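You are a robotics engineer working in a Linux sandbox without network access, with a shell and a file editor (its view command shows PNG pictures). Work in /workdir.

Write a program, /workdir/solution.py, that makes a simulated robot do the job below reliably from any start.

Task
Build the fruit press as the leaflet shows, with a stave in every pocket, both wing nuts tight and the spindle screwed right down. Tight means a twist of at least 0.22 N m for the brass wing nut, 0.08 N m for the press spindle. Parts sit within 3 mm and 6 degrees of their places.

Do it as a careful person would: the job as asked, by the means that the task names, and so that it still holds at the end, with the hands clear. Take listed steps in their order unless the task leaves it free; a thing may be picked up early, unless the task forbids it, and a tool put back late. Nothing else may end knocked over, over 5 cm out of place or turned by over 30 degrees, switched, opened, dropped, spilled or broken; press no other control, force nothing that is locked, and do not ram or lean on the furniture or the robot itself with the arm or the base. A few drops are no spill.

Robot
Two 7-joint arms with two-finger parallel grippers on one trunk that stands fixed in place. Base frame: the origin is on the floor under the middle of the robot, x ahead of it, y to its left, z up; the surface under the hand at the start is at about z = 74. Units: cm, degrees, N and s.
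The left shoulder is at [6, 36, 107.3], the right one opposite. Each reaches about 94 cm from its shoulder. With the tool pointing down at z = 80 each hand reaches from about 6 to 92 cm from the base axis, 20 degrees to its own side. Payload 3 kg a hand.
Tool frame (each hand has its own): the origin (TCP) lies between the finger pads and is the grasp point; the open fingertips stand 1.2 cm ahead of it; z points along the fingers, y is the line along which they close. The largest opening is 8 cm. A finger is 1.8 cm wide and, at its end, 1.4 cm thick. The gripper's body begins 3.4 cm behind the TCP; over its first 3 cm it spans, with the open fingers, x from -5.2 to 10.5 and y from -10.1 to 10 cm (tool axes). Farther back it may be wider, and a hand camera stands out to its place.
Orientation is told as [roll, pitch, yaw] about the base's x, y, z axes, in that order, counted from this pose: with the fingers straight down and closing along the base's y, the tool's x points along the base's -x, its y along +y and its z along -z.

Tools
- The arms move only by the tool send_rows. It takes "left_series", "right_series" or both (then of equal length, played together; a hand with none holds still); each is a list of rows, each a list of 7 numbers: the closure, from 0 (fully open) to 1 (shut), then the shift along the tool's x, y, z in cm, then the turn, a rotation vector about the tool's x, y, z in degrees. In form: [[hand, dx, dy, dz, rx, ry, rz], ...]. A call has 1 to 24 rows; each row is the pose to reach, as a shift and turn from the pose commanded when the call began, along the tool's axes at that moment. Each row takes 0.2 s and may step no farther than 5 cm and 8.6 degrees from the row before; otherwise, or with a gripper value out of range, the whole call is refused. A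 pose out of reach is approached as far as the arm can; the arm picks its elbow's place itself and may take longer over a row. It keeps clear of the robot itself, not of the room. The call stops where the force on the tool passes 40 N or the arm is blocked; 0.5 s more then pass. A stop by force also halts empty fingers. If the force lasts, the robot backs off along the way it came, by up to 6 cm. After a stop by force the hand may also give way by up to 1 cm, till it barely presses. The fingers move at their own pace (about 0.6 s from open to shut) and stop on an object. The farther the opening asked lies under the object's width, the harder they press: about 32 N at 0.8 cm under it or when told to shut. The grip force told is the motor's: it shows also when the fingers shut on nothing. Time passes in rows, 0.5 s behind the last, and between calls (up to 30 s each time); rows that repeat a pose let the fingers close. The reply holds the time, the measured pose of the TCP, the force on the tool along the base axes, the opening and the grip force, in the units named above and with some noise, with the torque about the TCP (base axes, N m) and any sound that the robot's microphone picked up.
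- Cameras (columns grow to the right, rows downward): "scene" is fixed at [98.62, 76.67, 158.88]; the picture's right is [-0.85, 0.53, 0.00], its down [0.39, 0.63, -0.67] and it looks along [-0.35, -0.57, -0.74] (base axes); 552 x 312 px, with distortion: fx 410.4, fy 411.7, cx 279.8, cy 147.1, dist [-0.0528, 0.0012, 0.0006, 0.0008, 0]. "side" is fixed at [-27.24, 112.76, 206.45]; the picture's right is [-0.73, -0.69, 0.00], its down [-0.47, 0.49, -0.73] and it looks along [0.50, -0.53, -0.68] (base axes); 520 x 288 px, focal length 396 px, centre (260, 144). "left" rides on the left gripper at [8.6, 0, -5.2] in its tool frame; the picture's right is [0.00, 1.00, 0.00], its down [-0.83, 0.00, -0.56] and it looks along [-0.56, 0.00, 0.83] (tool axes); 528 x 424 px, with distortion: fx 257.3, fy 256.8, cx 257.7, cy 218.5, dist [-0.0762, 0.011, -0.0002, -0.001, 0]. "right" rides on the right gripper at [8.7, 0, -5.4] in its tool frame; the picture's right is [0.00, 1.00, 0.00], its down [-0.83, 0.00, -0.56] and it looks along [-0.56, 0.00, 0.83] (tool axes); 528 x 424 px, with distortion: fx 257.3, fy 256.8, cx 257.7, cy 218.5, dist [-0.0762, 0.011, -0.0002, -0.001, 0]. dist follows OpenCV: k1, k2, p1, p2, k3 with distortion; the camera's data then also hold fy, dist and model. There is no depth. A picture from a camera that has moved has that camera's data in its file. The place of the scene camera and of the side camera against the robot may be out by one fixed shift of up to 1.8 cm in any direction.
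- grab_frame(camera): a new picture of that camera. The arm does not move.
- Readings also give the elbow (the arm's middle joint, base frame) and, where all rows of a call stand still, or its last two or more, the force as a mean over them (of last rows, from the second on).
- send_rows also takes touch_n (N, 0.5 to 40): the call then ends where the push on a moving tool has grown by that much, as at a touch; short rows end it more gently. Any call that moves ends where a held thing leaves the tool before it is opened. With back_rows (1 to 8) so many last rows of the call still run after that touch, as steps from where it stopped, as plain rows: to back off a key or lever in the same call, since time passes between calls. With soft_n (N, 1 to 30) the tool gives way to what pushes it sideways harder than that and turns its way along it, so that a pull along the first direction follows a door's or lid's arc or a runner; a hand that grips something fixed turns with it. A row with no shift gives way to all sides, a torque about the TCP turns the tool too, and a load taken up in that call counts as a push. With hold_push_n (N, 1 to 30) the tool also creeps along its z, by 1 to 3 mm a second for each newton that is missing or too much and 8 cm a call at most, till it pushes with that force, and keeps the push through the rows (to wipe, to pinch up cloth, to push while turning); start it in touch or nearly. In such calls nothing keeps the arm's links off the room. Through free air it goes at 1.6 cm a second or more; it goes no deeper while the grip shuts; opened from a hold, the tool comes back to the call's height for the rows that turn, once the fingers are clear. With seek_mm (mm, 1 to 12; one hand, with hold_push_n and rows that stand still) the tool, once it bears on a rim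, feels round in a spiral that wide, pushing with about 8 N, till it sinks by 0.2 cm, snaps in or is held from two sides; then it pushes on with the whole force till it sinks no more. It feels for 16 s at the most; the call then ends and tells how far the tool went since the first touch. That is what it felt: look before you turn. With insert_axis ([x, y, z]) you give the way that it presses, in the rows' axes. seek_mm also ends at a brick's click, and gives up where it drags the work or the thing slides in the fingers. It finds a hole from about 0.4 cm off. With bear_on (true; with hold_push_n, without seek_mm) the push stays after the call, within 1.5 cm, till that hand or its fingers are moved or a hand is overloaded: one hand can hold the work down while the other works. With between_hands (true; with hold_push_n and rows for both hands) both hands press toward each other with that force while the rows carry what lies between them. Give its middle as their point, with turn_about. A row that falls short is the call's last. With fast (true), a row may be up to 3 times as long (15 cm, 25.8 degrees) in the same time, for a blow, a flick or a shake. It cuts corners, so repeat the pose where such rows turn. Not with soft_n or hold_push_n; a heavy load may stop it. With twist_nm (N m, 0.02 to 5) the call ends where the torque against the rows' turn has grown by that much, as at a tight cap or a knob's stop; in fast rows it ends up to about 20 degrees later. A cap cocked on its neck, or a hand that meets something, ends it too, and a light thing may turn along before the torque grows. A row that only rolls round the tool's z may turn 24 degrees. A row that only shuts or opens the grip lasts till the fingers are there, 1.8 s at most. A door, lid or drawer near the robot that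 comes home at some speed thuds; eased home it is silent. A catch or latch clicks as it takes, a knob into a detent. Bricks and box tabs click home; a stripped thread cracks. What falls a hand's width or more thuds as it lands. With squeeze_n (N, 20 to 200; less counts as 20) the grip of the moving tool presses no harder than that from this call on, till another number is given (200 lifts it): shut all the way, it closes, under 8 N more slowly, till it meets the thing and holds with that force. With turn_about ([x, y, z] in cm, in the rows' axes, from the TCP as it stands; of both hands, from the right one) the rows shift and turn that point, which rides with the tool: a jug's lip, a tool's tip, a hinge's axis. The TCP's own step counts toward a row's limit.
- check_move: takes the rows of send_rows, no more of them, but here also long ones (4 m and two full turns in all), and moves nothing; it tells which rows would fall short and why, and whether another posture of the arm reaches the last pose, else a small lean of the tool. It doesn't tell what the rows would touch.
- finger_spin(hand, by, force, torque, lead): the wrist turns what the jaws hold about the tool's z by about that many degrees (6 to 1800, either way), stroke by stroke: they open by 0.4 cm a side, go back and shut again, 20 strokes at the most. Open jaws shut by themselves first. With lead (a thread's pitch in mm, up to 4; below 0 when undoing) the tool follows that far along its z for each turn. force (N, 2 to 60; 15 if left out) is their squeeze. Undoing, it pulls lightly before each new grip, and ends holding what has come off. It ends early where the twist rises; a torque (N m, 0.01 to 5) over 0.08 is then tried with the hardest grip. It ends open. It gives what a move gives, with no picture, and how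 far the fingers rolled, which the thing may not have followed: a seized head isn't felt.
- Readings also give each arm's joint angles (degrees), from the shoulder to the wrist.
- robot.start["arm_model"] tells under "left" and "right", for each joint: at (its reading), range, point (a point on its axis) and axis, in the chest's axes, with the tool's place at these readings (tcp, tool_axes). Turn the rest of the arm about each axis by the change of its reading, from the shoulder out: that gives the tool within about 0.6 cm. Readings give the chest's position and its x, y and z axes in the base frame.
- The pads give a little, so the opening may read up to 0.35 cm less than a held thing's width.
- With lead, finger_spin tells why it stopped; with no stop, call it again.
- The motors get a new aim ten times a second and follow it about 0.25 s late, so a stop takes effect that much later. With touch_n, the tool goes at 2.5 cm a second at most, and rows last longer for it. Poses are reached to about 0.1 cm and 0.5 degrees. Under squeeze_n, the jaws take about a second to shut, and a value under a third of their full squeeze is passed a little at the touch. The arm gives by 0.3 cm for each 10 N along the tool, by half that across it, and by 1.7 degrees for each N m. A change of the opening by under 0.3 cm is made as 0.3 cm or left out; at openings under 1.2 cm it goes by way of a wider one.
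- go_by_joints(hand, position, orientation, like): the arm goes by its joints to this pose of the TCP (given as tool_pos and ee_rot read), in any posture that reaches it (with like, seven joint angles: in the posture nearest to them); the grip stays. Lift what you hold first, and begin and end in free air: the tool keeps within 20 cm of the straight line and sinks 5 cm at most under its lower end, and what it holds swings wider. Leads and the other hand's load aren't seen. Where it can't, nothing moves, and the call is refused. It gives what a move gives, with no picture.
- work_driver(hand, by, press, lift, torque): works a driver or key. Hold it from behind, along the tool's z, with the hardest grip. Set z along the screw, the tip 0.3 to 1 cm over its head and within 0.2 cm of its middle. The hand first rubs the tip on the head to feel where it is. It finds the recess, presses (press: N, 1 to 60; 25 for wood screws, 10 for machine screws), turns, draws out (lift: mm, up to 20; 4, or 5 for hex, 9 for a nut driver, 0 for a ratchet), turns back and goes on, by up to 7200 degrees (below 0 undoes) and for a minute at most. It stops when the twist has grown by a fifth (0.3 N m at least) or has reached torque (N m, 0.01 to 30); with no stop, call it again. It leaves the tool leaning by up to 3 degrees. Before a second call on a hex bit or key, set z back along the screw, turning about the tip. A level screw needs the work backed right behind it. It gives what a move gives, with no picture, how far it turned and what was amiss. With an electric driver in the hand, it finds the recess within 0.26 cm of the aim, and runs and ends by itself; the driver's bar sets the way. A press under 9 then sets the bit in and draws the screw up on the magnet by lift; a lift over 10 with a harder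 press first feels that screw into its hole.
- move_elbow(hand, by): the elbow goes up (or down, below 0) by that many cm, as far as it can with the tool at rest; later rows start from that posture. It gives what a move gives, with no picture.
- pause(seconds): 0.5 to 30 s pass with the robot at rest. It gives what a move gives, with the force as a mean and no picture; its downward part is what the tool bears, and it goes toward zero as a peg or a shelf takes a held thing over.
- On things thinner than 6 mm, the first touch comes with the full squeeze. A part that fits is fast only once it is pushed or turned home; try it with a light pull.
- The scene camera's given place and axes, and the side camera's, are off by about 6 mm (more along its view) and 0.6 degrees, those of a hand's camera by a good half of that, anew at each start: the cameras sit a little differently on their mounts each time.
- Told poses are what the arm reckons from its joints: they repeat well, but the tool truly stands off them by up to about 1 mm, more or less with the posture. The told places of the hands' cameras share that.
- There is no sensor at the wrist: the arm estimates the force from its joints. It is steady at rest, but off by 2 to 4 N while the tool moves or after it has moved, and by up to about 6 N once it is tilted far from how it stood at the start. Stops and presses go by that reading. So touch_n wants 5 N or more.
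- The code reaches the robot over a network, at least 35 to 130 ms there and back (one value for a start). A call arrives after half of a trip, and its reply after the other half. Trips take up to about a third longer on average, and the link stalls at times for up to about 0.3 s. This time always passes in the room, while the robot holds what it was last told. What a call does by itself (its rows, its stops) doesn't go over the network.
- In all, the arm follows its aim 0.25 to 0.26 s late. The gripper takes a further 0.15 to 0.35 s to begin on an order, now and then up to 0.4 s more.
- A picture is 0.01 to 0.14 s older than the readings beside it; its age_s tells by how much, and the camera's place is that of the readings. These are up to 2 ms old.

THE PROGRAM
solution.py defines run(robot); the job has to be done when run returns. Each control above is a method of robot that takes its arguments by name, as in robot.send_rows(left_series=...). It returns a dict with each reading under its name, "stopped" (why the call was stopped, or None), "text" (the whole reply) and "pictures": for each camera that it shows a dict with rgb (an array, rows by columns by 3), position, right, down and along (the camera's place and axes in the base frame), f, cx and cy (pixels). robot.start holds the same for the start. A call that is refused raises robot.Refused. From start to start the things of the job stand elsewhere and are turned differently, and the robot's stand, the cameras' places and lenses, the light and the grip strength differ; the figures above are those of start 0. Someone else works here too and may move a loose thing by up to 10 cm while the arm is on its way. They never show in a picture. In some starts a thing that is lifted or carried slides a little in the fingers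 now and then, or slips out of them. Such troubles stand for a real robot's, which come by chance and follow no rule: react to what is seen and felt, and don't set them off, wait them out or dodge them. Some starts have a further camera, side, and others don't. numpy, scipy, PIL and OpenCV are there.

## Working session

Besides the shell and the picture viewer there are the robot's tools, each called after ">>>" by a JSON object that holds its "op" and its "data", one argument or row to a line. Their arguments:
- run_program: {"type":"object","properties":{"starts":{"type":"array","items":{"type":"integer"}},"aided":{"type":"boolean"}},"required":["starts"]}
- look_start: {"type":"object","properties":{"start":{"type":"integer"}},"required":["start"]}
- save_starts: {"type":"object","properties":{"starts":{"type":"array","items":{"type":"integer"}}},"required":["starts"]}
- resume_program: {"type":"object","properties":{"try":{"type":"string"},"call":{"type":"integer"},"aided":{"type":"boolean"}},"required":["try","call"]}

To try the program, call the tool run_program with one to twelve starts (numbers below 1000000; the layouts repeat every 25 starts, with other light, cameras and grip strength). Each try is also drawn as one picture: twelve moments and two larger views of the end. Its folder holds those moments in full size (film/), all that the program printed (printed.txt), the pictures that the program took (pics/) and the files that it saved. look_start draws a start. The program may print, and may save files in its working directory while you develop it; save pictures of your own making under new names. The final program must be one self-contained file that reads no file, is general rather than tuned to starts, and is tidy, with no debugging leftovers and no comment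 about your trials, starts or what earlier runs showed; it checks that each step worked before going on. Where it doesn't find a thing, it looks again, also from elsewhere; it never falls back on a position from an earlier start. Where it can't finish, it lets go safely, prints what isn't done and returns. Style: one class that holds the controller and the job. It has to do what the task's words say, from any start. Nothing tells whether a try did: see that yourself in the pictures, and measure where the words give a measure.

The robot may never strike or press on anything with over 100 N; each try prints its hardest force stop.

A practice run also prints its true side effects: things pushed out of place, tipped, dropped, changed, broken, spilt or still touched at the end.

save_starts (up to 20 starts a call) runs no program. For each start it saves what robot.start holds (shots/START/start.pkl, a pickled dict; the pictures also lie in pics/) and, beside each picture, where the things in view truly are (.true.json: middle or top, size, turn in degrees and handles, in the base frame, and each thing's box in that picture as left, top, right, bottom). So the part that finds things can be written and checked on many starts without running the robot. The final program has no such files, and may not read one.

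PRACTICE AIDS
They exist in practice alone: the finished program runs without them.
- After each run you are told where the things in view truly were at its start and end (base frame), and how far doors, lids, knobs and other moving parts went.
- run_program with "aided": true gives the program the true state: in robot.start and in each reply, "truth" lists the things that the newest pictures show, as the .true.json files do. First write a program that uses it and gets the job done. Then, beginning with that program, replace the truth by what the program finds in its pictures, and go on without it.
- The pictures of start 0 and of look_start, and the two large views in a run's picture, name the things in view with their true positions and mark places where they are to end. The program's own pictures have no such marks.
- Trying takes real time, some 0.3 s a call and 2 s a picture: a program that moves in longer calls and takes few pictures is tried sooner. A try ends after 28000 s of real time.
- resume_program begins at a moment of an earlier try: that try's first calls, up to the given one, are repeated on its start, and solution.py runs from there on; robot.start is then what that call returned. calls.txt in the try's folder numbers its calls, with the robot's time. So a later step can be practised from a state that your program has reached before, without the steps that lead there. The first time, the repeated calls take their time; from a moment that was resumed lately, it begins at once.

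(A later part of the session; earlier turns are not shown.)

View /workdir/tmp/a.png

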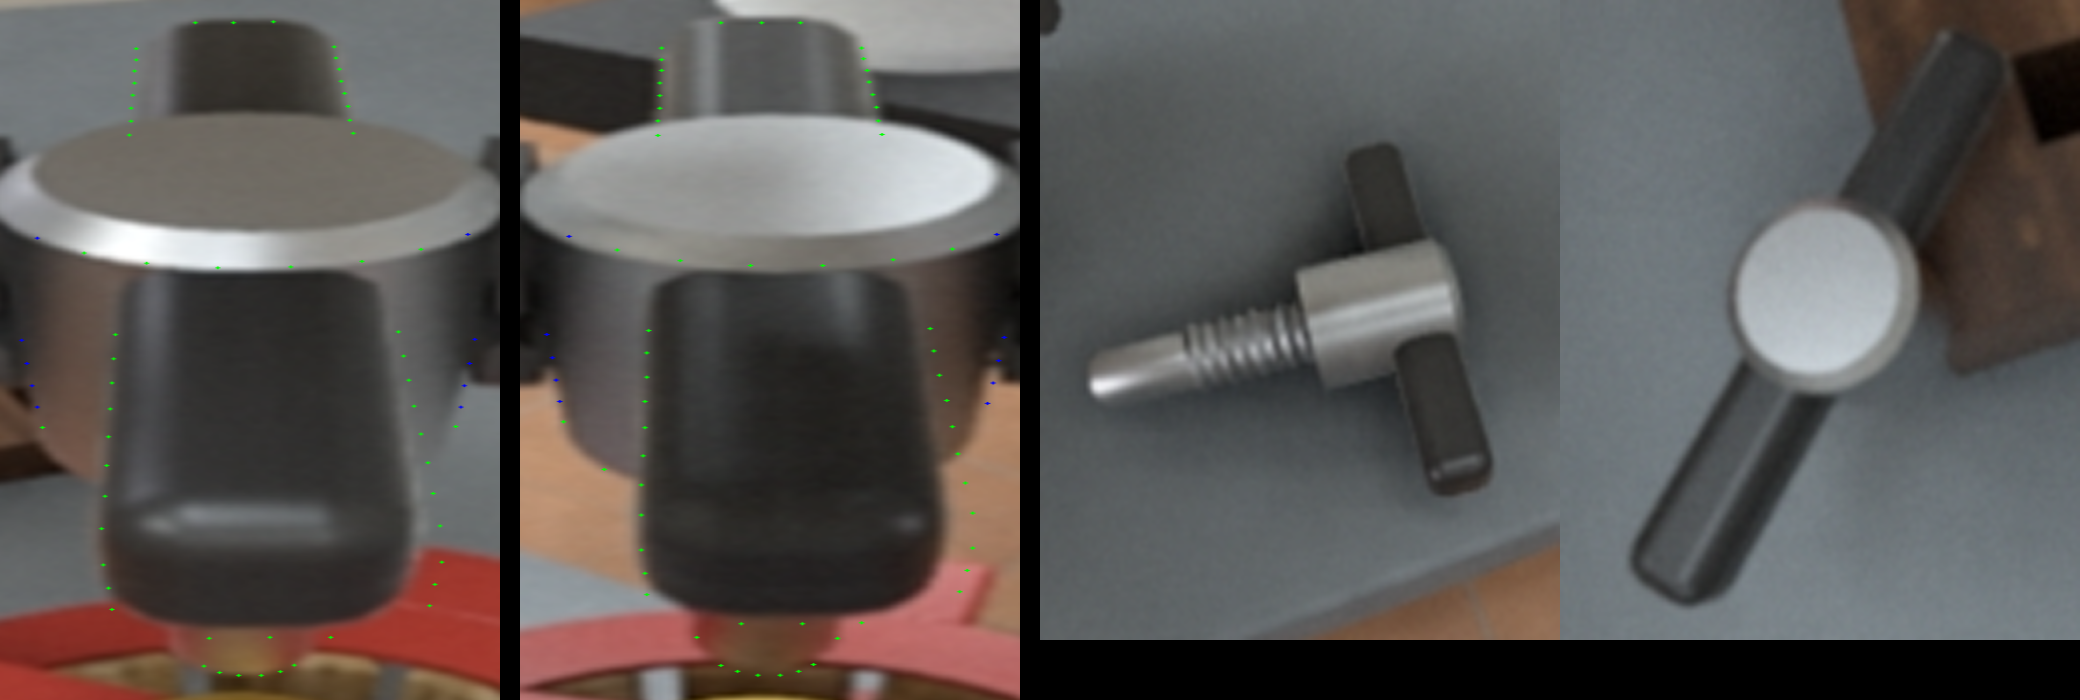

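```bash
cd /workdir; wc -l src/*.py; cat mk.sh; cat src/1_*.py src/2_*.py
```

```text
    95 src/1_geometry.py
   277 src/2_shapes.py
   286 src/3_vision.py
   143 src/4_room.py
   138 src/5_arms.py
   308 src/6_eyes.py
   209 src/7_handling.py
   301 src/8_job.py
    31 src/9_main.py
  1788 total
#!/bin/bash
# mk.sh [experiment]: builds solution.py; with an experiment file adds tracing
cd /workdir; if [ -z "$1" ]; then cat src/[0-9]*.py > solution.py; else cat src/[0-9]*.py dev/trace.py "$@" > solution.py; fi; python3 -m py_compile solution.py && wc -l solution.py
"""Builds the fruit press: pan, drain plate, twelve staves, hoop, pressure plate, beam, wing nuts, spindle.

Lengths are in cm and angles in degrees. A pose is a 4 x 4 matrix. A part's frame has its origin
in the middle of its underside and z up, as it sits in the finished press.
"""
import functools
import itertools
import math
from types import SimpleNamespace

import cv2
import numpy as np
from scipy.ndimage import gaussian_filter, gaussian_filter1d, map_coordinates, median_filter
from scipy.spatial.transform import Rotation

TABLE = 74.0
UP = np.array([0.0, 0.0, 1.0])
TOOL_DOWN = np.diag([-1.0, 1.0, -1.0])


# ---------------------------------------------------------------- poses

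def rotation(vector):
    return Rotation.from_rotvec(vector, degrees=True).as_matrix()


def rotvec(matrix):
    return Rotation.from_matrix(matrix[:3, :3]).as_rotvec(degrees=True)


def frame(position=(0, 0, 0), axes=None):
    pose = np.eye(4)
    pose[:3, 3] = position
    if axes is not None:
        pose[:3, :3] = axes
    return pose


def upright(x=0.0, y=0.0, z=0.0, yaw=0.0):
    return frame((x, y, z), rotation(UP * yaw))


def tool_at(position, yaw, pitch=0.0):
    """Tool pose; the pitch leans it about the closing line, and above 0 it raises the camera."""
    return frame(position, rotation(UP * yaw) @ rotation((0, pitch, 0)) @ TOOL_DOWN)


def raised(pose, height):
    return frame(UP * height) @ pose


def inverse(pose):
    return frame(-pose[:3, 3] @ pose[:3, :3], pose[:3, :3].T)


def transform(pose, points):
    return np.asarray(points, float) @ pose[:3, :3].T + pose[:3, 3]


def nudged(pose, step, axes=np.eye(3)):
    """The pose shifted by step[:3] and turned about its own origin by step[3:6], along the given axes."""
    return frame(pose[:3, 3] + axes @ step[:3], rotation(axes @ step[3:6]) @ pose[:3, :3])


def between(start, end, share):
    return nudged(start, share * np.r_[end[:3, 3] - start[:3, 3], rotvec(end @ inverse(start))])


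def unit(vector):
    return vector / np.linalg.norm(vector)


def heading(angle):
    return np.array([math.cos(math.radians(angle)), math.sin(math.radians(angle)), 0.0])


def bearing(vector):
    return math.degrees(math.atan2(vector[1], vector[0]))


def yaw_of(pose):
    return bearing(pose[:3, 1]) - 90


def lean_of(pose):
    return math.degrees(math.acos(min(1.0, abs(pose[2, 2]))))


def wrapped(angle, period=360):
    return (angle + period / 2) % period - period / 2


def apart(pose, other):
    return float(np.linalg.norm(pose[:2, 3] - other[:2, 3]))


# ---------------------------------------------------------------- the parts

POST, POST_SHOULDER, POST_TIP = 11.0, 13.2, 15.4
PAN_FLOOR, PAN_RIM, POCKET_RADIUS = 3.0, 4.6, 5.25
STAVE, RACK_FLOOR, RACK_TOP = 9.0, 0.5, 2.3
DRAIN_TOP, PLATE_TOP, HOOP_TOP, BEAM_TOP, BUSH_TOP = 2.6, 5.35, 1.7, 1.4, 2.4
NUT_TOP, BLOCK_TOP = 1.12, 4.87
THREAD_START, THREAD_DEPTH, HUB_BOTTOM, HANDLE, SPINDLE_TOP, HUB_RADIUS = 2.0, 3.1, 4.3, 6.3, 7.0, 1.2
HOOP_LIP, NUT_GRIP, SPINDLE_GRIP = 1.4, 1.45, 6.5
POCKETS = [upright(*POCKET_RADIUS * heading(15 + 30 * k)[:2], PAN_FLOOR, 105 + 30 * k) for k in range(12)]
SLOTS = [upright(5.4 * (i - 1.5), 5.0 * (j - 1), RACK_FLOOR) for j in range(3) for i in range(4)]
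SPINDLE_LYING = frame((0, HANDLE, HUB_RADIUS), rotation((90, 0, 0)))
NUT_LYING = [frame(UP * height, rotation((lean, 0, 0))) @ upright(z=-1) for height, lean in ((0.8, 97), (0.68, 122))]
STAVE_FLIPS = [upright(z=STAVE / 2) @ frame(axes=rotation(turn)) @ upright(z=-STAVE / 2) for turn in np.vstack([np.zeros(3), 180 * np.eye(3)])]
# The eight ways in which a stave lies along x with its middle over the origin, and how wide it is then.
STAVE_LYING = [(frame(UP * half, rotation((0, end, 0)) @ rotation(UP * (roll + turn))) @ upright(z=-STAVE / 2), width)
               for roll, half, width in ((90, 0.45, 2.2), (0, 1.1, 0.9)) for turn in (0, 180) for end in (90, -90)]

# How deep a threaded part goes before its thread meets, its height when home, its pitch, how far the fingers must rise to pass
# over it, and the twist (N m) to leave it with.
THREADS = {"nut": SimpleNamespace(depth=0.8, home=POST_SHOULDER + BEAM_TOP, pitch=0.125, rise=0.0, twist=0.45),
           "spindle": SimpleNamespace(depth=THREAD_DEPTH, home=POST_SHOULDER + BUSH_TOP - HUB_BOTTOM, pitch=0.175, rise=2.4, twist=0.25)}

# Where each part is set down in the pan's frame, in the leaflet's order; threaded parts are screwed on from there.
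SEATS = {name: [pose @ upright(yaw=yaw) for yaw in range(0, 360, period)] for name, (pose, period) in {
    "drain": (upright(z=PAN_FLOOR), 15),
    **{f"stave {k + 1}": (POCKETS[(k + 6) % 12], 180) for k in range(12)},
    "hoop": (upright(z=PAN_FLOOR + STAVE - HOOP_LIP, yaw=90), 180),
    "plate": (upright(z=PAN_FLOOR + DRAIN_TOP), 15),
    "beam": (upright(z=POST_SHOULDER), 180),
    "first nut": (upright(POST, 0, POST_TIP - 0.05), 30),
    "second nut": (upright(-POST, 0, POST_TIP - 0.05), 30),
    "spindle": (upright(z=POST_SHOULDER + BUSH_TOP - THREAD_DEPTH), 30),
}.items()}


# An edge is a row of nine numbers: a point, its tangent, and the normal along which the colour fades.

def line(start, end, normal, count, trim=0.2):
    start, end = np.array(start, float), np.array(end, float)
    points = start + np.linspace(trim, 1 - trim, count)[:, None] * (end - start)
    return np.c_[points, np.tile(unit(end - start), (count, 1)), np.tile(normal, (count, 1))]


def circle(radius, z, sign, count, x=0.0):
    outward = np.array([heading(360 * (k + 0.5) / count) for k in range(count)])
    return np.c_[outward * radius + (x, 0, z), np.cross(UP, outward), outward * sign]


def rectangle(dx, dy, z, sign, count_x, count_y, x=0.0):
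    sides = [line((x - dx, s * dy, z), (x + dx, s * dy, z), (0, s * sign, 0), count_x, 0.6 / max(count_x, 1)) for s in (1, -1)]
    ends = [line((x + s * dx, -dy, z), (x + s * dx, dy, z), (s * sign, 0, 0), count_y, 0.6 / count_y) for s in (1, -1)]
    return np.vstack(sides + ends)


def placed(pose, edges):
    return np.c_[transform(pose, edges[:, :3]), edges[:, 3:6] @ pose[:3, :3].T, edges[:, 6:] @ pose[:3, :3].T]


def corners(dx, dy, z):
    return [(sx * dx, sy * dy, z) for sx in (1, -1) for sy in (1, -1)]


def outline(vertices, eye, spacing=0.45, shortest=0.5):
    """The silhouette of a convex body as it is seen from the eye."""
    vertices = np.array(vertices, float)
    middle = vertices.mean(0)
    local = (vertices - eye) @ np.linalg.svd((middle - eye)[None])[2].T
    ring = vertices[cv2.convexHull(np.float32(local[:, 1:] / local[:, :1]), returnPoints=False).ravel()]
    edges = []
    for start, end in zip(ring, np.roll(ring, 1, 0)):
        normal, length = np.cross(end - start, start - eye), np.linalg.norm(end - start)
        if length > shortest:
            count = max(2, round(length / spacing))
            edges.append(line(start, end, unit(normal) * np.sign(normal @ (start - middle)), count, 0.6 / count))
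    return np.vstack(edges)


WING = [(0.75, 0.2), (1.4, 0.55), (1.7, 1.1), (1.7, 2.04), (1.25, 2.04), (0.75, NUT_TOP)]
HANDLE_CORNERS = corners(3.9, 0.4, HANDLE - 0.6) + corners(3.9, 0.6, HANDLE - 0.4) + corners(3.9, 0.6, HANDLE + 0.4) + corners(3.9, 0.4, HANDLE + 0.6)
STAVE_CORNERS = corners(0.95, 0.3, 0) + corners(1.1, 0.45, 0.25) + corners(1.1, 0.45, STAVE - 0.25) + corners(0.95, 0.3, STAVE)


def flanks(radius, bottom, top, eye, count):
    """The two straight sides of an upright cylinder as it is seen from the eye."""
    spread = math.degrees(math.acos(min(1.0, radius / max(np.linalg.norm(eye[:2]), 1e-6))))
    sides = [heading(bearing(eye) + s * spread) for s in (1, -1)]
    return np.vstack([line(radius * n + UP * bottom, radius * n + UP * top, n, count, 0.1) for n in sides])


def end_arc(radius, z, sign, eye, count):
    """The part of an upright cylinder's upper or lower end that is turned to the eye."""
    edges = circle(radius, z, 1, count)
    edges = edges[((eye - edges[:, :3]) * edges[:, 6:]).sum(1) > 0.3 * np.linalg.norm(eye[:2])]
    edges[:, 6:] = sign * UP
    return edges


def unhidden(edges, eye, low, high):
    """Those of the edges that a box does not hide from the eye."""
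    shares = (np.array([low, high])[:, None] - eye) / (edges[:, :3] - eye + 1e-9)
    enters, leaves = shares.min(0).max(1), shares.max(0).min(1)
    return edges[(enters > leaves) | (enters > 0.999)]


def facing(edges, eye, sign=1):
    return edges[sign * ((eye - edges[:, :3]) * edges[:, 6:]).sum(1) > 0]


def resting(kind, pose):
    """How a part comes to rest on the bare table when it is let go at a pose."""
    ways = {"stave": [lying for lying, _ in STAVE_LYING], "spindle": [SPINDLE_LYING, np.eye(4)], "nut": NUT_LYING + [np.eye(4)]}.get(kind, [np.eye(4)])
    way = max(ways, key=lambda way: way[2, :3] @ pose[2, :3])
    turned = pose @ inverse(way)
    return upright(*transform(turned, transform(way, SOLIDS[kind].mean(0)) * UP)[:2], TABLE, yaw_of(turned)) @ way


def pan_edges(empty):
    """The sharp edges of the pan's rim and of the pockets that are still empty."""
    z = PAN_RIM - PAN_FLOOR
    pocket = np.vstack([rectangle(1.12, 0.47, z, -1, 4, 2)] + [line((-1.1, y, z), (1.1, y, z), (0, y, 0), 3) for y in (0.81, -0.86)])
    return np.vstack([placed(POCKETS[k], pocket) for k in empty] + [circle(7.18, PAN_RIM - 0.41, -1, 48)])


def rack_edges(eye, staves):
    """The rack's outline, the staves that stand in it at those poses, and its empty slots."""
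    outlines = [placed(pose, outline(STAVE_CORNERS, transform(inverse(pose), eye))) for pose in staves]
    slots = [placed(slot, rectangle(1.2, 0.55, RACK_TOP - RACK_FLOOR, -1, 5, 3)) for slot in SLOTS if all(apart(slot, pose) > 1 for pose in staves)]
    return edges_of("rack", eye) + [(edges[edges[:, 2] > RACK_TOP + 0.5], "yellow") for edges in outlines] + [(edges, "R") for edges in slots]


def post_edges(eye, bare):
    """The sides of the posts and, while they are bare, their shoulders and studs."""
    def post(eye):
        top = [facing(circle(0.89, POST_SHOULDER, 1, 16), eye), flanks(0.385, POST_SHOULDER + 0.8, POST_TIP - 0.3, eye, 3),
               facing(circle(0.3, POST_TIP, 1, 8), eye, -1)]
        return np.vstack([flanks(0.89, 5, POST_SHOULDER - 0.4, eye, 10)] + top * bare)
    return np.vstack([placed(upright(x), post(eye - (x, 0, 0))) for x in (POST, -POST)])


def edges_of(kind, eye):
    """The edges that a part shows to an eye in its own frame, with the colour channel that shows each set."""
    if kind == "pan":
        rim, arms = circle(7.58, PAN_RIM - 0.45, 1, 72), rectangle(12.7, 1.85, 2.5, 1, 30, 5)
        return [(facing(np.vstack([rim[abs(rim[:, 1]) > 2.2], arms[abs(arms[:, 0]) > 8.3]]), eye, -1), "red")]
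    if kind == "drain":
        return [(circle(4.35, 0.4, 1, 48), "any"), (facing(circle(1.78, DRAIN_TOP - 0.1, 1, 32), eye), "any")]
    if kind == "plate":
        far = facing(circle(4.52, 1.28, 1, 60), eye, -1)
        far = far[abs(far[:, :3] @ heading(bearing(eye) + 90)) > 2.2]
        return [(np.vstack([far, facing(circle(4.52, 0.08, 1, 60), eye)]), "yellow"), (circle(1.18, PLATE_TOP - 0.05, 1, 20), "any")]
    if kind == "hoop":
        outer = np.vstack([facing(circle(6.35, HOOP_TOP, 1, 72), eye, -1), facing(circle(6.35, 0, 1, 72), eye)])
        lip, mouth = circle(4.88, HOOP_LIP, -1, 60), circle(6.18, 0, -1, 60)
        slopes = [((eye - ring[:, :3]) * ring[:, 6:]).sum(1) / (eye[2] - ring[:, 2]) for ring in (lip, mouth)]
        inner = np.vstack([facing(circle(4.88, HOOP_TOP, -1, 60), eye, -1), facing(np.where((slopes[0] < slopes[1])[:, None], lip, mouth), eye)])
        lugs = np.vstack([outline(np.add(corners(1, 0.97, 0.3) + corners(1, 0.97, HOOP_TOP), (x, 0, 0)), eye, 0.25) for x in (7.25, -7.25)])
        return [(np.vstack([outer[abs(outer[:, 1]) > 1.5], inner, lugs[abs(lugs[:, 0]) > 7]]), "red")]
    if kind == "beam":
        far, near = facing(rectangle(12.6, 1.6, BEAM_TOP, 1, 36, 5), eye, -1), facing(rectangle(12.6, 1.6, 0, 1, 36, 5), eye)
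        return [(np.vstack([far[abs(far[:, 0]) > 3], near]), "red"),
                (np.vstack([circle(0.46, BEAM_TOP, -1, 8, x) for x in (POST, -POST)]), "R"),
                (np.vstack([circle(1.5, BUSH_TOP, 1, 28), circle(0.88, BUSH_TOP, -1, 16)]), "any")]
    if kind == "nut":
        wings = np.vstack([outline([(s * x, y, z) for x, z in WING for y in (0.19, -0.19)], eye, 0.25, 0.3) for s in (1, -1)])
        wings = wings[abs(wings[:, 0]) > 0.95]
        if eye[2] < 0.25 * np.linalg.norm(eye) or abs(eye[1]) > 0.9 * np.linalg.norm(eye):
            body = outline(np.vstack([circle(0.87, 0, 1, 12), circle(0.74, NUT_TOP, 1, 12)])[:, :3], eye, 0.2, 0.1)
            return [(np.vstack([body[(abs(body[:, 0]) < 0.5) | (body[:, 2] < 0.1)], wings]), "yellow")]
        body = np.vstack([facing(circle(0.87, 0, 1, 24), eye), facing(circle(0.74, NUT_TOP, 1, 24), eye, -1)])
        return [(circle(0.42, NUT_TOP, -1, 14), "R"), (np.vstack([body[abs(body[:, 1]) > 0.4], wings]), "yellow")]
    if kind == "block":
        return [(rectangle(0.8, 0.8, BLOCK_TOP, -1, 5, 5), "R"), (rectangle(3.2, 3.2, BLOCK_TOP, 1, 8, 8), "any")]
    if kind == "stave":
        return [(outline(STAVE_CORNERS, eye), "wood")]
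    if kind == "held stave":
        return [(outline(STAVE_CORNERS, eye), "all")] + edges_of("stave tip", eye)
    if kind == "stave tip":
        edges = outline(STAVE_CORNERS, eye, 0.06)
        return [(edges[(edges[:, 2] < 0.3) & (abs(edges[:, 4]) > 0.9)], "all")]
    if kind == "rack":
        return [(outline(corners(10.35, 6.55, 0) + corners(10.35, 6.55, RACK_TOP), eye, 0.25), "dark")]
    if kind == "spindle":
        handle, bar = outline(HANDLE_CORNERS, eye, 0.3), ((-4, -0.7, HANDLE - 0.6), (4, 0.7, HANDLE + 0.6))
        handle = handle[abs(handle[:, 0]) > 1.5]
        if eye[2] - SPINDLE_TOP > 0.9 * np.linalg.norm(eye[:2]):
            return [(handle, "any"), (circle(1.18, SPINDLE_TOP - 0.08, 1, 30), "grey")]
        ends = [end_arc(HUB_RADIUS, HUB_BOTTOM, -1, eye, 24), end_arc(HUB_RADIUS, SPINDLE_TOP, 1, eye, 24)]
        sides = [flanks(HUB_RADIUS, HUB_BOTTOM, HANDLE - 0.6, eye, 5), flanks(0.52, 0.2, THREAD_START, eye, 6), end_arc(0.42, 0, -1, eye, 16)]
        return [(handle, "dark"), (unhidden(np.vstack(ends), eye, *bar), "grey"), (unhidden(np.vstack(sides), eye, *bar), "any")]
    raise KeyError(kind)


def shape_of(kind, pose=np.eye(4)):
    """A function that gives the edges of a part at a pose for any eye."""
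    return lambda eye: [(placed(pose, edges), name) for edges, name in edges_of(kind, transform(inverse(pose), eye))]


def pattern_of(kind, x, y):
    """A part from above as layers: height over the table, colour class, where that is and where it is not."""
    r, ax, ay = np.hypot(x, y), abs(x), abs(y)
    if kind == "pan":
        arms, spout = (ax > 8) & (ax < 12.5) & (ay < 1.6), (ax < 0.9) & (y > 7.8) & (y < 9.8)
        return [(4.2, "red", r < 7.3, (r > 8.6) & (r < 10) & (ay > 3) & (ax > 2)),
                (2.6, "red", arms, (ax > 9.5) & (ax < 12.5) & (ay > 2.6) & (ay < 4)),
                (3.8, "red", spout, spout[::-1, ::-1])]
    if kind == "hoop":
        lugs = (ax > 6.8) & (ax < 8.2) & (ay < 0.9)
        return [(1.4, "red", (r > 4.9) & (r < 6.3), (r < 3.8) | (r > 7.3) & (r < 8.3) & (ay > 2)),
                (1.4, "red", lugs, (ax > 7.2) & (ax < 8.4) & (ay > 1.7) & (ay < 3))]
    if kind == "beam":
        return [(1.3, "red", (ax > 2) & (ax < 12.3) & (ay < 1.4), (ax < 15) & (ay < 3.6) & ((ax > 13.3) | (ay > 2.5))),
                (2.5, "yellow", (r > 0.9) & (r < 1.5), (r > 2.3) & (r < 3.3))]
    if kind == "plate":
        return [(1.3, "yellow", (r > 2) & (r < 4.4), (r > 5.4) & (r < 6.4))]
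    if kind == "drain":
        return [(0.4, "steel", (r > 1.8) & (r < 4.3), (r > 5) & (r < 6.2))]
    if kind == "nut":
        return [(1.5, "yellow", (r < 0.8) | (ax < 1.7) & (ay < 0.3), (r < 3.4) & ((r > 2.5) | (ay > 1.4)))]
    if kind == "block":
        square = np.maximum(ax, ay)
        return [(BLOCK_TOP, "warm", (square > 1.2) & (square < 3.1), (square > 4.6) & (square < 5.6)),
                (BLOCK_TOP, "hole", square < 0.7, (square > 1.2) & (square < 2.4))]
    if kind == "rack":
        tops = (abs(wrapped(x - 2.7, 5.4)) < 1.1) & (abs(wrapped(y, 5.0)) < 0.45) & (ax < 10) & (ay < 7)
        return [(RACK_TOP, "warm", (ax < 10.2) & (ay < 6.4), (ax < 12.6) & (ay < 8.8) & ((ax > 11.2) | (ay > 7.4))),
                (RACK_FLOOR + STAVE, "yellow", tops, (ax < 13) & (ay < 9) & ~tops)]
    if kind == "leaflet":
        return [(0.5, "steel", (x > 0.5) & (x < 2) & (ay < 20.5), (x > -3) & (x < -1) & (ay < 20.5) | (x > 0) & (x < 2) & (ay > 22) & (ay < 25))]
    handle = (ax > 1.4) & (ax < 3.8) & (ay < 0.55)
    if kind == "lying spindle":
        return [(1.4, "black", handle, (ax < 0.9) & (y > -0.5) & (y < 2) | (ax > 1.9) & (ax < 3.8) & (y > 1.4) & (y < 2.6)),
                (1.4, "steel", (ax < 0.9) & (y > -0.5) & (y < 2) | (ax < 0.5) & (y > 2) & (y < 6.3),
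                 (ax > 1.8) & (ax < 3) & (y > -0.5) & (y < 6.3))]
    if kind == "standing spindle":
        return [(SPINDLE_TOP, "black", handle, (r < 1) | (ax < 3.8) & (ay > 1.5) & (ay < 2.5)),
                (SPINDLE_TOP, "steel", r < 1.1, (r > 1.7) & (r < 2.7))]
    raise KeyError(kind)


ROOM = {"beam": 1, "hoop": 4, "rack": 5, "plate": 3, "block": 2.5, "drain": 3.5, "nut": 0.7, "lying spindle": 0.1}
COLOURS = {"drain": "steel", "stave": "wood", "hoop": "red", "plate": "yellow", "beam": "red", "nut": "yellow", "spindle": "steel"}
SYMMETRY = {"pan": 360, "hoop": 180, "beam": 180, "plate": 0, "drain": 0, "nut": 180, "block": 90, "rack": 180,
            "lying spindle": 360, "standing spindle": 180}


def box_points(low, high, spacing=0.18):
    grid = np.stack(np.meshgrid(*[np.linspace(a, b, math.ceil((b - a) / spacing) + 1) for a, b in zip(low, high)]), -1).reshape(-1, 3)
    return grid[(np.isclose(grid, low) | np.isclose(grid, high)).any(1)]


def tube_points(inner, outer, bottom, top, x=0.0, spacing=0.18):
    def ring(radius, z):
        angles = np.linspace(0, 2 * np.pi, math.ceil(2 * np.pi * radius / spacing) + 2)
        return np.c_[x + radius * np.cos(angles), radius * np.sin(angles), np.full(len(angles), z)]
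    return np.vstack([ring(r, z) for r in np.linspace(inner, outer, math.ceil((outer - inner) / spacing) + 1) for z in (bottom, top)]
                     + [ring(outer, z) for z in np.arange(bottom, top, spacing)])


SOLIDS = {name: np.vstack(pieces) for name, pieces in {
    "pan": [tube_points(4.45, 7.6, 0, PAN_RIM), tube_points(0, 4.45, 0, PAN_FLOOR), box_points((-1, 7, 2), (1, 10.1, 4)),
            box_points((-12.8, -1.9, 0), (12.8, 1.9, 2.6))]
    + [tube_points(0, r, 2.6, top, x) for x in (POST, -POST) for r, top in ((0.9, POST_SHOULDER), (0.4, POST_TIP))],
    "drain": [tube_points(0, 4.35, 0, 0.4), tube_points(0, 1.8, 0, DRAIN_TOP)],
    "plate": [tube_points(0, 4.55, 0, 1.4), tube_points(0, 1.2, 0, PLATE_TOP)],
    "hoop": [tube_points(4.85, 6.4, 0, HOOP_TOP)] + [box_points((x - 1, -1, 0), (x + 1, 1, HOOP_TOP)) for x in (7.35, -7.35)],
    "beam": [box_points((-12.5, -1.6, 0), (12.5, 1.6, BEAM_TOP)), tube_points(0, 1.5, 0, BUSH_TOP)],
    "nut": [tube_points(0, 0.87, 0, NUT_TOP), box_points((-1.72, -0.2, 0.5), (1.72, 0.2, 2.05))],
    "block": [box_points((-3.2, -3.2, 0), (3.2, 3.2, BLOCK_TOP))],
    "rack": [box_points((-10.4, -6.6, 0), (10.4, 6.6, RACK_TOP))],
    "stave": [box_points((-1.1, -0.45, 0), (1.1, 0.45, STAVE))],
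    "spindle": [tube_points(0, 0.62, 0, HUB_BOTTOM), tube_points(0, HUB_RADIUS, HUB_BOTTOM, SPINDLE_TOP),
                box_points((-3.9, -0.6, HANDLE - 0.6), (3.9, 0.6, HANDLE + 0.6))],
    "leaflet": [np.array([(x, y, min(1.8 * x, 28)) for x in np.arange(0, 18, 0.18) for y in np.arange(-21.5, 21.5, 0.18)])],
}.items()}
```

```bash
cd /workdir; cat src/3_*.py
```

```text
# ---------------------------------------------------------------- pictures

CAMERA = np.array([8.6, 0.0, -5.2])
CAMERA_AXIS = np.array([-0.56, 0.0, 0.83])
CELL = 0.25


def finger_boxes(gap):
    """The fingers in the tool frame, as pairs of corners; the one at -y is the mirror image."""
    return [((-0.9, gap / 2, back), (0.9, gap / 2 + thickness, ahead))
            for back, ahead, thickness in ((-0.8, 1.2, 1.5), (-2.1, -0.8, 2.2), (-3.4, -2.1, 2.9))]


def make_view(picture, lens, tool, gap):
    """A hand camera's picture; the lens holds what has been learnt about that camera."""
    u, _, vt = np.linalg.svd(np.array([picture["right"], picture["down"], picture["along"]], float).T)
    view = SimpleNamespace(rgb=picture["rgb"].astype(np.float32), lens=lens, tool=tool, cache={},
                           told=frame(transform(tool, lens.place), u @ vt),
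                           focal=np.array([picture["f"], picture.get("fy", picture["f"])]),
                           centre=np.array([picture["cx"], picture["cy"]]),
                           distortion=np.array(picture.get("dist", np.zeros(5)), float))
    view.open = np.ones(view.rgb.shape[:2], np.uint8)
    view.open[:3] = view.open[-28:] = view.open[:, :3] = view.open[:, -3:] = 0
    for low, high in finger_boxes(gap):
        for side in (1, -1):
            corners = [(x, side * y, z) for x in (low[0], high[0]) for y in (low[1], high[1]) for z in (low[2], high[2])]
            hull = cv2.convexHull(project(view, transform(tool, corners)).astype(np.int32))
            cv2.fillConvexPoly(view.open, hull, 0)
            cv2.polylines(view.open, [hull], True, 0, 7)
    return view


def camera_pose(view, mount=None):
    mount = view.lens.mount if mount is None else mount
    return view.told @ frame(mount[:3], rotation(mount[3:6]))


def project(view, points, mount=None):
    camera = camera_pose(view, mount)
    local = (points - camera[:3, 3]) @ camera[:3, :3]
    x, y = np.moveaxis(np.clip(local[..., :2] / np.maximum(local[..., 2:], 0.5), -2, 2), -1, 0)
    k1, k2, p1, p2, k3 = view.distortion
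    r2 = x * x + y * y
    radial = 1 + r2 * (k1 + r2 * (k2 + r2 * k3))
    bent = np.stack([x * radial + 2 * p1 * x * y + p2 * (r2 + 2 * x * x),
                     y * radial + 2 * p2 * x * y + p1 * (r2 + 2 * y * y)], -1)
    return bent * view.focal + view.centre


def sample(image, pixels, method=cv2.INTER_LINEAR):
    pixels = pixels.astype(np.float32)
    return cv2.remap(image, pixels[..., 0], pixels[..., 1], method, borderMode=cv2.BORDER_REPLICATE)


def in_sight(view, pixels):
    u, v = np.moveaxis(np.rint(pixels).astype(int), -1, 0)
    return view.open[v.clip(0, view.open.shape[0] - 1), u.clip(0, view.open.shape[1] - 1)] > 0


def channel(view, name):
    """A picture's brightness in one mix of colours, or in several, for finding edges."""
    if name not in view.cache:
        wood = (-1, 3, -2)
        weights = {"R": (1, 0, 0), "red": (0.8, -1.1, 0), "yellow": (0.3, 0.7, -1), "wood": wood, "grey": (0.4, 0.3, 0.3),
                   "any": (0.4, 0.3, 0.3), "dark": (-0.4, -0.3, -0.3), "all": np.c_[np.eye(3), wood]}
        view.cache[name] = view.rgb @ np.float32(weights[name])
    return view.cache[name]


def hues(view):
    logs = np.log(cv2.GaussianBlur(view.rgb, (0, 0), 0.6) + 8)
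    return np.dstack([logs[..., 0] - logs[..., 1], logs[..., 1] - logs[..., 2]]), logs.mean(2)


def colour_class(view, name):
    """How much each pixel belongs to a class of colours, from 0 to 1."""
    if "classes" not in view.cache:
        def ramp(value, width):
            return np.clip(value / width, 0, 1).astype(np.float32)
        hue, light = hues(view)
        a, b = np.moveaxis(hue - view.lens.table_hue, -1, 0)
        around = median_filter(cv2.resize(light, None, fx=0.125, fy=0.125, interpolation=cv2.INTER_AREA), 11)
        contrast = light - cv2.resize(around, light.shape[::-1])
        red, plain = ramp(a - b - 0.12, 0.25), 1 - ramp(abs(a + b) - 0.22, 0.15)
        view.cache["classes"] = {
            "red": red, "yellow": ramp(b - 0.22, 0.2) * ramp(b - a, 0.12), "warm": ramp(a + b - 0.22, 0.2) * (1 - red),
            "wood": ramp(b - 0.15, 0.12) * ramp(b - a, 0.08),
            "steel": ramp(contrast - 0.02, 0.2) * plain, "black": ramp(-contrast - 0.2, 0.4) * plain,
            "hole": ramp(cv2.GaussianBlur(light, (0, 0), 6) - light - 0.1, 0.4)}
    return view.cache["classes"][name]


def plan_view(views, xs, ys, height, name, cover=None):
    """One class of colours on a level plane, merged from all pictures in which the cover does not hide it."""
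    points = np.stack([*np.meshgrid(xs, ys, indexing="ij"), np.full((len(xs), len(ys)), TABLE + height)], -1)
    total, weights = 0, 1e-12
    for view in views:
        pixels = project(view, points)
        weight = in_sight(view, pixels) / ((points - view.told[:3, 3]) ** 2).sum(-1) ** 2
        weight *= unobstructed(view, points, cover)
        total, weights = total + weight * sample(colour_class(view, name), pixels), weights + weight
    return (total / weights).astype(np.float32)


def detect(views, kind, region, count=1, allowed=None, yaws=None, cover=None):
    """The best matches (score, pose) of a part on the table, within the region (x0, x1, y0, y1) and where allowed."""
    size = {"pan": 13.5, "beam": 15.5, "rack": 16, "hoop": 9, "leaflet": 25}.get(kind, 7)
    xs, ys = (np.arange(low - size, high + size, CELL) for low, high in (region[:2], region[2:]))
    half = round(size / CELL)
    u, v = np.meshgrid(*[np.arange(-half, half + 1) * CELL] * 2, indexing="ij")
    planes = [plan_view(views, xs, ys, height, name, cover) for height, name, _, _ in pattern_of(kind, u, v)]
    best, best_yaw = -np.inf, 0
    for yaw in np.arange(0, max(SYMMETRY[kind], 1), 4 if size > 10 else 7.5) if yaws is None else yaws:
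        c, s = heading(yaw)[:2]
        layers = pattern_of(kind, c * u + s * v, c * v - s * u)
        score = sum(cv2.matchTemplate(plane, (inside / inside.sum() - outside / outside.sum()).astype(np.float32), cv2.TM_CCORR)
                    for plane, (_, _, inside, outside) in zip(planes, layers)) / len(layers)
        best_yaw, best = np.where(score > best, yaw, best_yaw), np.maximum(best, score)
    xs, ys, matches = xs[half:-half], ys[half:-half], []
    if allowed is not None:
        best[~allowed(np.stack(np.meshgrid(xs, ys, indexing="ij"), -1))] = -np.inf
    for _ in range(count):
        i, j = np.unravel_index(best.argmax(), best.shape)
        matches.append((float(best[i, j]), upright(xs[i], ys[j], TABLE, best_yaw[i, j])))
        best[np.hypot(xs[:, None] - xs[i], ys - ys[j]) < 3] = -np.inf
    return matches


def carve(views, name, region, cover, alike, cell):
    """Points in the space over the region, and how surely each holds something of a class of colours.

    Two pictures must show the colour there, other than on the things that are alike, and none may show another.
    """
    points = np.stack(np.meshgrid(np.arange(*region[:2], cell), np.arange(*region[2:], cell), TABLE + np.arange(cell / 2, 14, cell), indexing="ij"), -1)
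    support = veto = 0
    for view in views:
        pixels = project(view, points)
        colour = sample(colour_class(view, name), pixels.reshape(len(pixels), -1, 2)).reshape(points.shape[:3])
        shown = in_sight(view, pixels) & unobstructed(view, points, cover, 1.0)
        support, veto = support + shown * colour * unobstructed(view, points, alike, -100), veto + shown * (1 - colour)
    return points, np.clip(support - 1, 0, 1) * np.clip(1.2 - 1.5 * veto, 0, 1)


def detect_staves(views, region, cover, alike, count=3, cell=0.5):
    """The best matches (score, pose) of a stave that lies, leans or stands anywhere in the region; its roll is left open."""
    points, solid = carve(views, "wood", region, cover, alike, cell)
    solid = gaussian_filter(solid, 1.0, mode="constant")
    ways = np.array([rotation(UP * yaw) @ rotation((0, lean, 0)) for lean in range(0, 91, 10)
                     for yaw in np.arange(0, 360, 10 / max(heading(lean)[1], 0.03))])
    matches = []
    while len(matches) < count and solid.max() > 0.1:
        middles = np.argwhere(solid > 0.5 * solid.max())
        middles = middles[::math.ceil(len(middles) / 500)]
        steps = np.linspace(-0.45, 0.45, 9)[:, None, None] * STAVE / cell * ways[:, :, 2]
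        scores = map_coordinates(solid, np.moveaxis(middles[:, None, None] + steps, -1, 0), order=1).mean(1)
        k, way = np.unravel_index(scores.argmax(), scores.shape)
        pose = frame(points[tuple(middles[k])], ways[way]) @ upright(z=-STAVE / 2)
        matches.append((float(scores[k, way]), pose))
        local = transform(inverse(pose), points)
        solid[(np.hypot(local[..., 0], local[..., 1]) < 2) & (abs(local[..., 2] - STAVE / 2) < 6)] = 0
    return matches


def find_edges(view, edges, name, reach, mount):
    """Looks along each edge's normal for the nearest strong step: its pixel, the normal, whether there is one.

    In several colours at once, for the outline of a plain body, it takes the first strong step on the way out.
    """
    pixels = project(view, edges[:, :3], mount)
    along = project(view, edges[:, :3] + 0.02 * edges[:, 3:6], mount) - pixels
    along /= np.linalg.norm(along, axis=1)[:, None] + 1e-9
    normal = np.c_[-along[:, 1], along[:, 0]]
    normal *= np.where(((project(view, edges[:, :3] + 0.02 * edges[:, 6:], mount) - pixels) * normal).sum(1) < 0, -1, 1)[:, None]
    steps = np.arange(-reach - 2, reach + 2.01, 0.25)
    track = pixels[:, None] + steps[:, None] * normal[:, None]
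    profile = sum(sample(channel(view, name), track + k * along[:, None], cv2.INTER_CUBIC) for k in (-1, 0, 1)) / 3
    slope = -4 * gaussian_filter1d(profile, 2.0, axis=1, order=1)
    if name in ("any", "all"):
        slope = abs(slope) if name == "any" else np.sqrt((slope ** 2).mean(2))
    peak = (slope >= np.roll(slope, 1, 1)) & (slope >= np.roll(slope, -1, 1)) & (abs(steps) <= reach)
    if name == "all":
        peak &= slope > np.maximum(0.3 * (slope * peak).max(1, keepdims=True), 3.5)
        peak &= peak.cumsum(1) == 1
    row, at = np.arange(len(edges)), np.where(peak, slope * np.exp(-0.5 * (steps / reach) ** 2), -1).argmax(1).clip(1, len(steps) - 2)
    before, top, after = slope[row, at - 1], slope[row, at], slope[row, at + 1]
    offset = steps[at] + 0.125 * (before - after) / np.minimum(before - 2 * top + after, -1e-6)
    return pixels + offset[:, None] * normal, normal, peak[row, at] & (top > 2.0)


def depth_map(view, points):
    """How far the nearest of the points is in each patch of 4 x 4 pixels and its neighbours."""
    depth = np.full((view.rgb.shape[0] // 4 + 2, view.rgb.shape[1] // 4 + 2), 999, np.float32)
    ahead = (points - view.told[:3, 3]) @ view.told[:3, 2] > 2
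    np.minimum.at(depth, patches(view, points[ahead]), np.linalg.norm(points[ahead] - view.told[:3, 3], axis=1))
    return cv2.erode(depth, np.ones((3, 3)))


def unobstructed(view, points, cover, margin=0.0):
    """Which of the points lie in front of the cover's, or by less than the margin behind them."""
    nearest = np.inf if cover is None else depth_map(view, cover)[patches(view, points)]
    return np.linalg.norm(points - view.told[:3, 3], axis=-1) < nearest + margin


def patches(view, points):
    u, v = np.moveaxis(project(view, points) // 4, -1, 0).astype(int) + 1
    return v.clip(0, view.rgb.shape[0] // 4 + 1), u.clip(0, view.rgb.shape[1] // 4 + 1)


def fit(views, shape, pose, spread, reaches=(4, 3, 2, 1.5), axes=np.eye(3), cover=None, mount_spread=None):
    """Fits a pose to the edges in the views; returns it, the share of its edges that were found, and the mount.

    shape(eye) gives the edges, spread how far each of the six freedoms (along the axes) is likely to be off,
    cover the points of things that may hide it. With mount_spread the camera's mount is fitted as well.
    """
    sigma = np.r_[spread, [] if mount_spread is None else mount_spread]
    free = np.flatnonzero(sigma)
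    state = np.r_[np.zeros(6), [] if mount_spread is None else views[0].lens.mount]
    depths = [None if cover is None else depth_map(view, cover) for view in views]

    def mount_of(values):
        return None if mount_spread is None else values[6:]

    def misses(values):
        moved = nudged(pose, values, axes)
        return np.concatenate([((project(view, transform(moved, points), mount_of(values)) - pixels) * normals).sum(1)
                               for view, points, pixels, normals in found])

    for reach in reaches:
        now, found, expected = nudged(pose, state, axes), [], 0
        for view, depth in zip(views, depths):
            eye = camera_pose(view, mount_of(state))[:3, 3]
            for local, name in shape(transform(inverse(now), eye)):
                edges = placed(now, local)
                shown = in_sight(view, project(view, edges[:, :3], mount_of(state)))
                if depth is not None:
                    shown &= np.linalg.norm(edges[:, :3] - view.told[:3, 3], axis=1) < depth[patches(view, edges[:, :3])] + 1.8
                if shown.any():
                    pixels, normals, good = find_edges(view, edges[shown], name, reach, mount_of(state))
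                    found.append((view, local[shown][good, :3], pixels[good], normals[good]))
                    expected += shown.sum()
        if sum(len(points) for _, points, _, _ in found) < 8:
            return pose, 0.0, mount_of(state)
        for _ in range(3):
            miss = misses(state)
            slopes = np.stack([(misses(state + 1e-4 * np.eye(len(state))[k]) - miss) / 1e-4 for k in free], 1)
            weight, stiffness = 1 / (1 + (4 * miss / reach) ** 2), (0.35 / sigma[free]) ** 2
            state[free] -= np.linalg.solve(slopes.T @ (slopes * weight[:, None]) + np.diag(stiffness),
                                           slopes.T @ (miss * weight) + stiffness * state[free])
    return nudged(pose, state, axes), float((abs(misses(state)) < 0.6 * reaches[-1]).sum() / expected), mount_of(state)


def best_fit(fits):
    return max(fits, key=lambda result: result[1])


def colour_share(views, kind, pose, cover):
    """How much of a part's colour the pictures show where it would be seen at a pose."""
    points, values = transform(pose, SOLIDS[kind][::3]), []
    for view in views:
        pixels = project(view, points)
        shown = in_sight(view, pixels) & unobstructed(view, points, cover, 0.5)
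        values += list(sample(colour_class(view, COLOURS[kind]), pixels[None])[0][shown])
    return np.mean(values) if len(values) > 20 else 0.0


def table_front(views):
    """The x of the table's near edge, before which the tiled floor shows."""
    xs = np.arange(25, 75, CELL)
    floor = np.median(plan_view(views, xs, np.arange(-35, 35, 1.0), 0, "warm"), axis=1) > 0.4
    return xs[np.cumsum(np.where(floor, 1.0, -1.0) * (np.cumsum(floor) > 0)).argmax()]


def table_side(views, front, start):
    """The y of the table's side that lies outward of the start, less a margin; the start if that side doesn't show."""
    ys = start + np.sign(start) * np.arange(0, 30, 0.5)
    floor = np.median(plan_view(views, np.arange(front + 2, 95), ys, 0, "warm"), axis=0) > 0.4
    return ys[max(0, floor.argmax() - 6)]


def table_hue(views):
    """The table's colour as a camera shows it."""
    points = np.array([(x, y, TABLE) for x in range(60, 85) for y in range(-55, 55, 2)])
    pixels = [project(view, points) for view in views]
    return np.median(np.vstack([sample(hues(view)[0], at[None])[0][in_sight(view, at)] for view, at in zip(views, pixels)]), axis=0)
```

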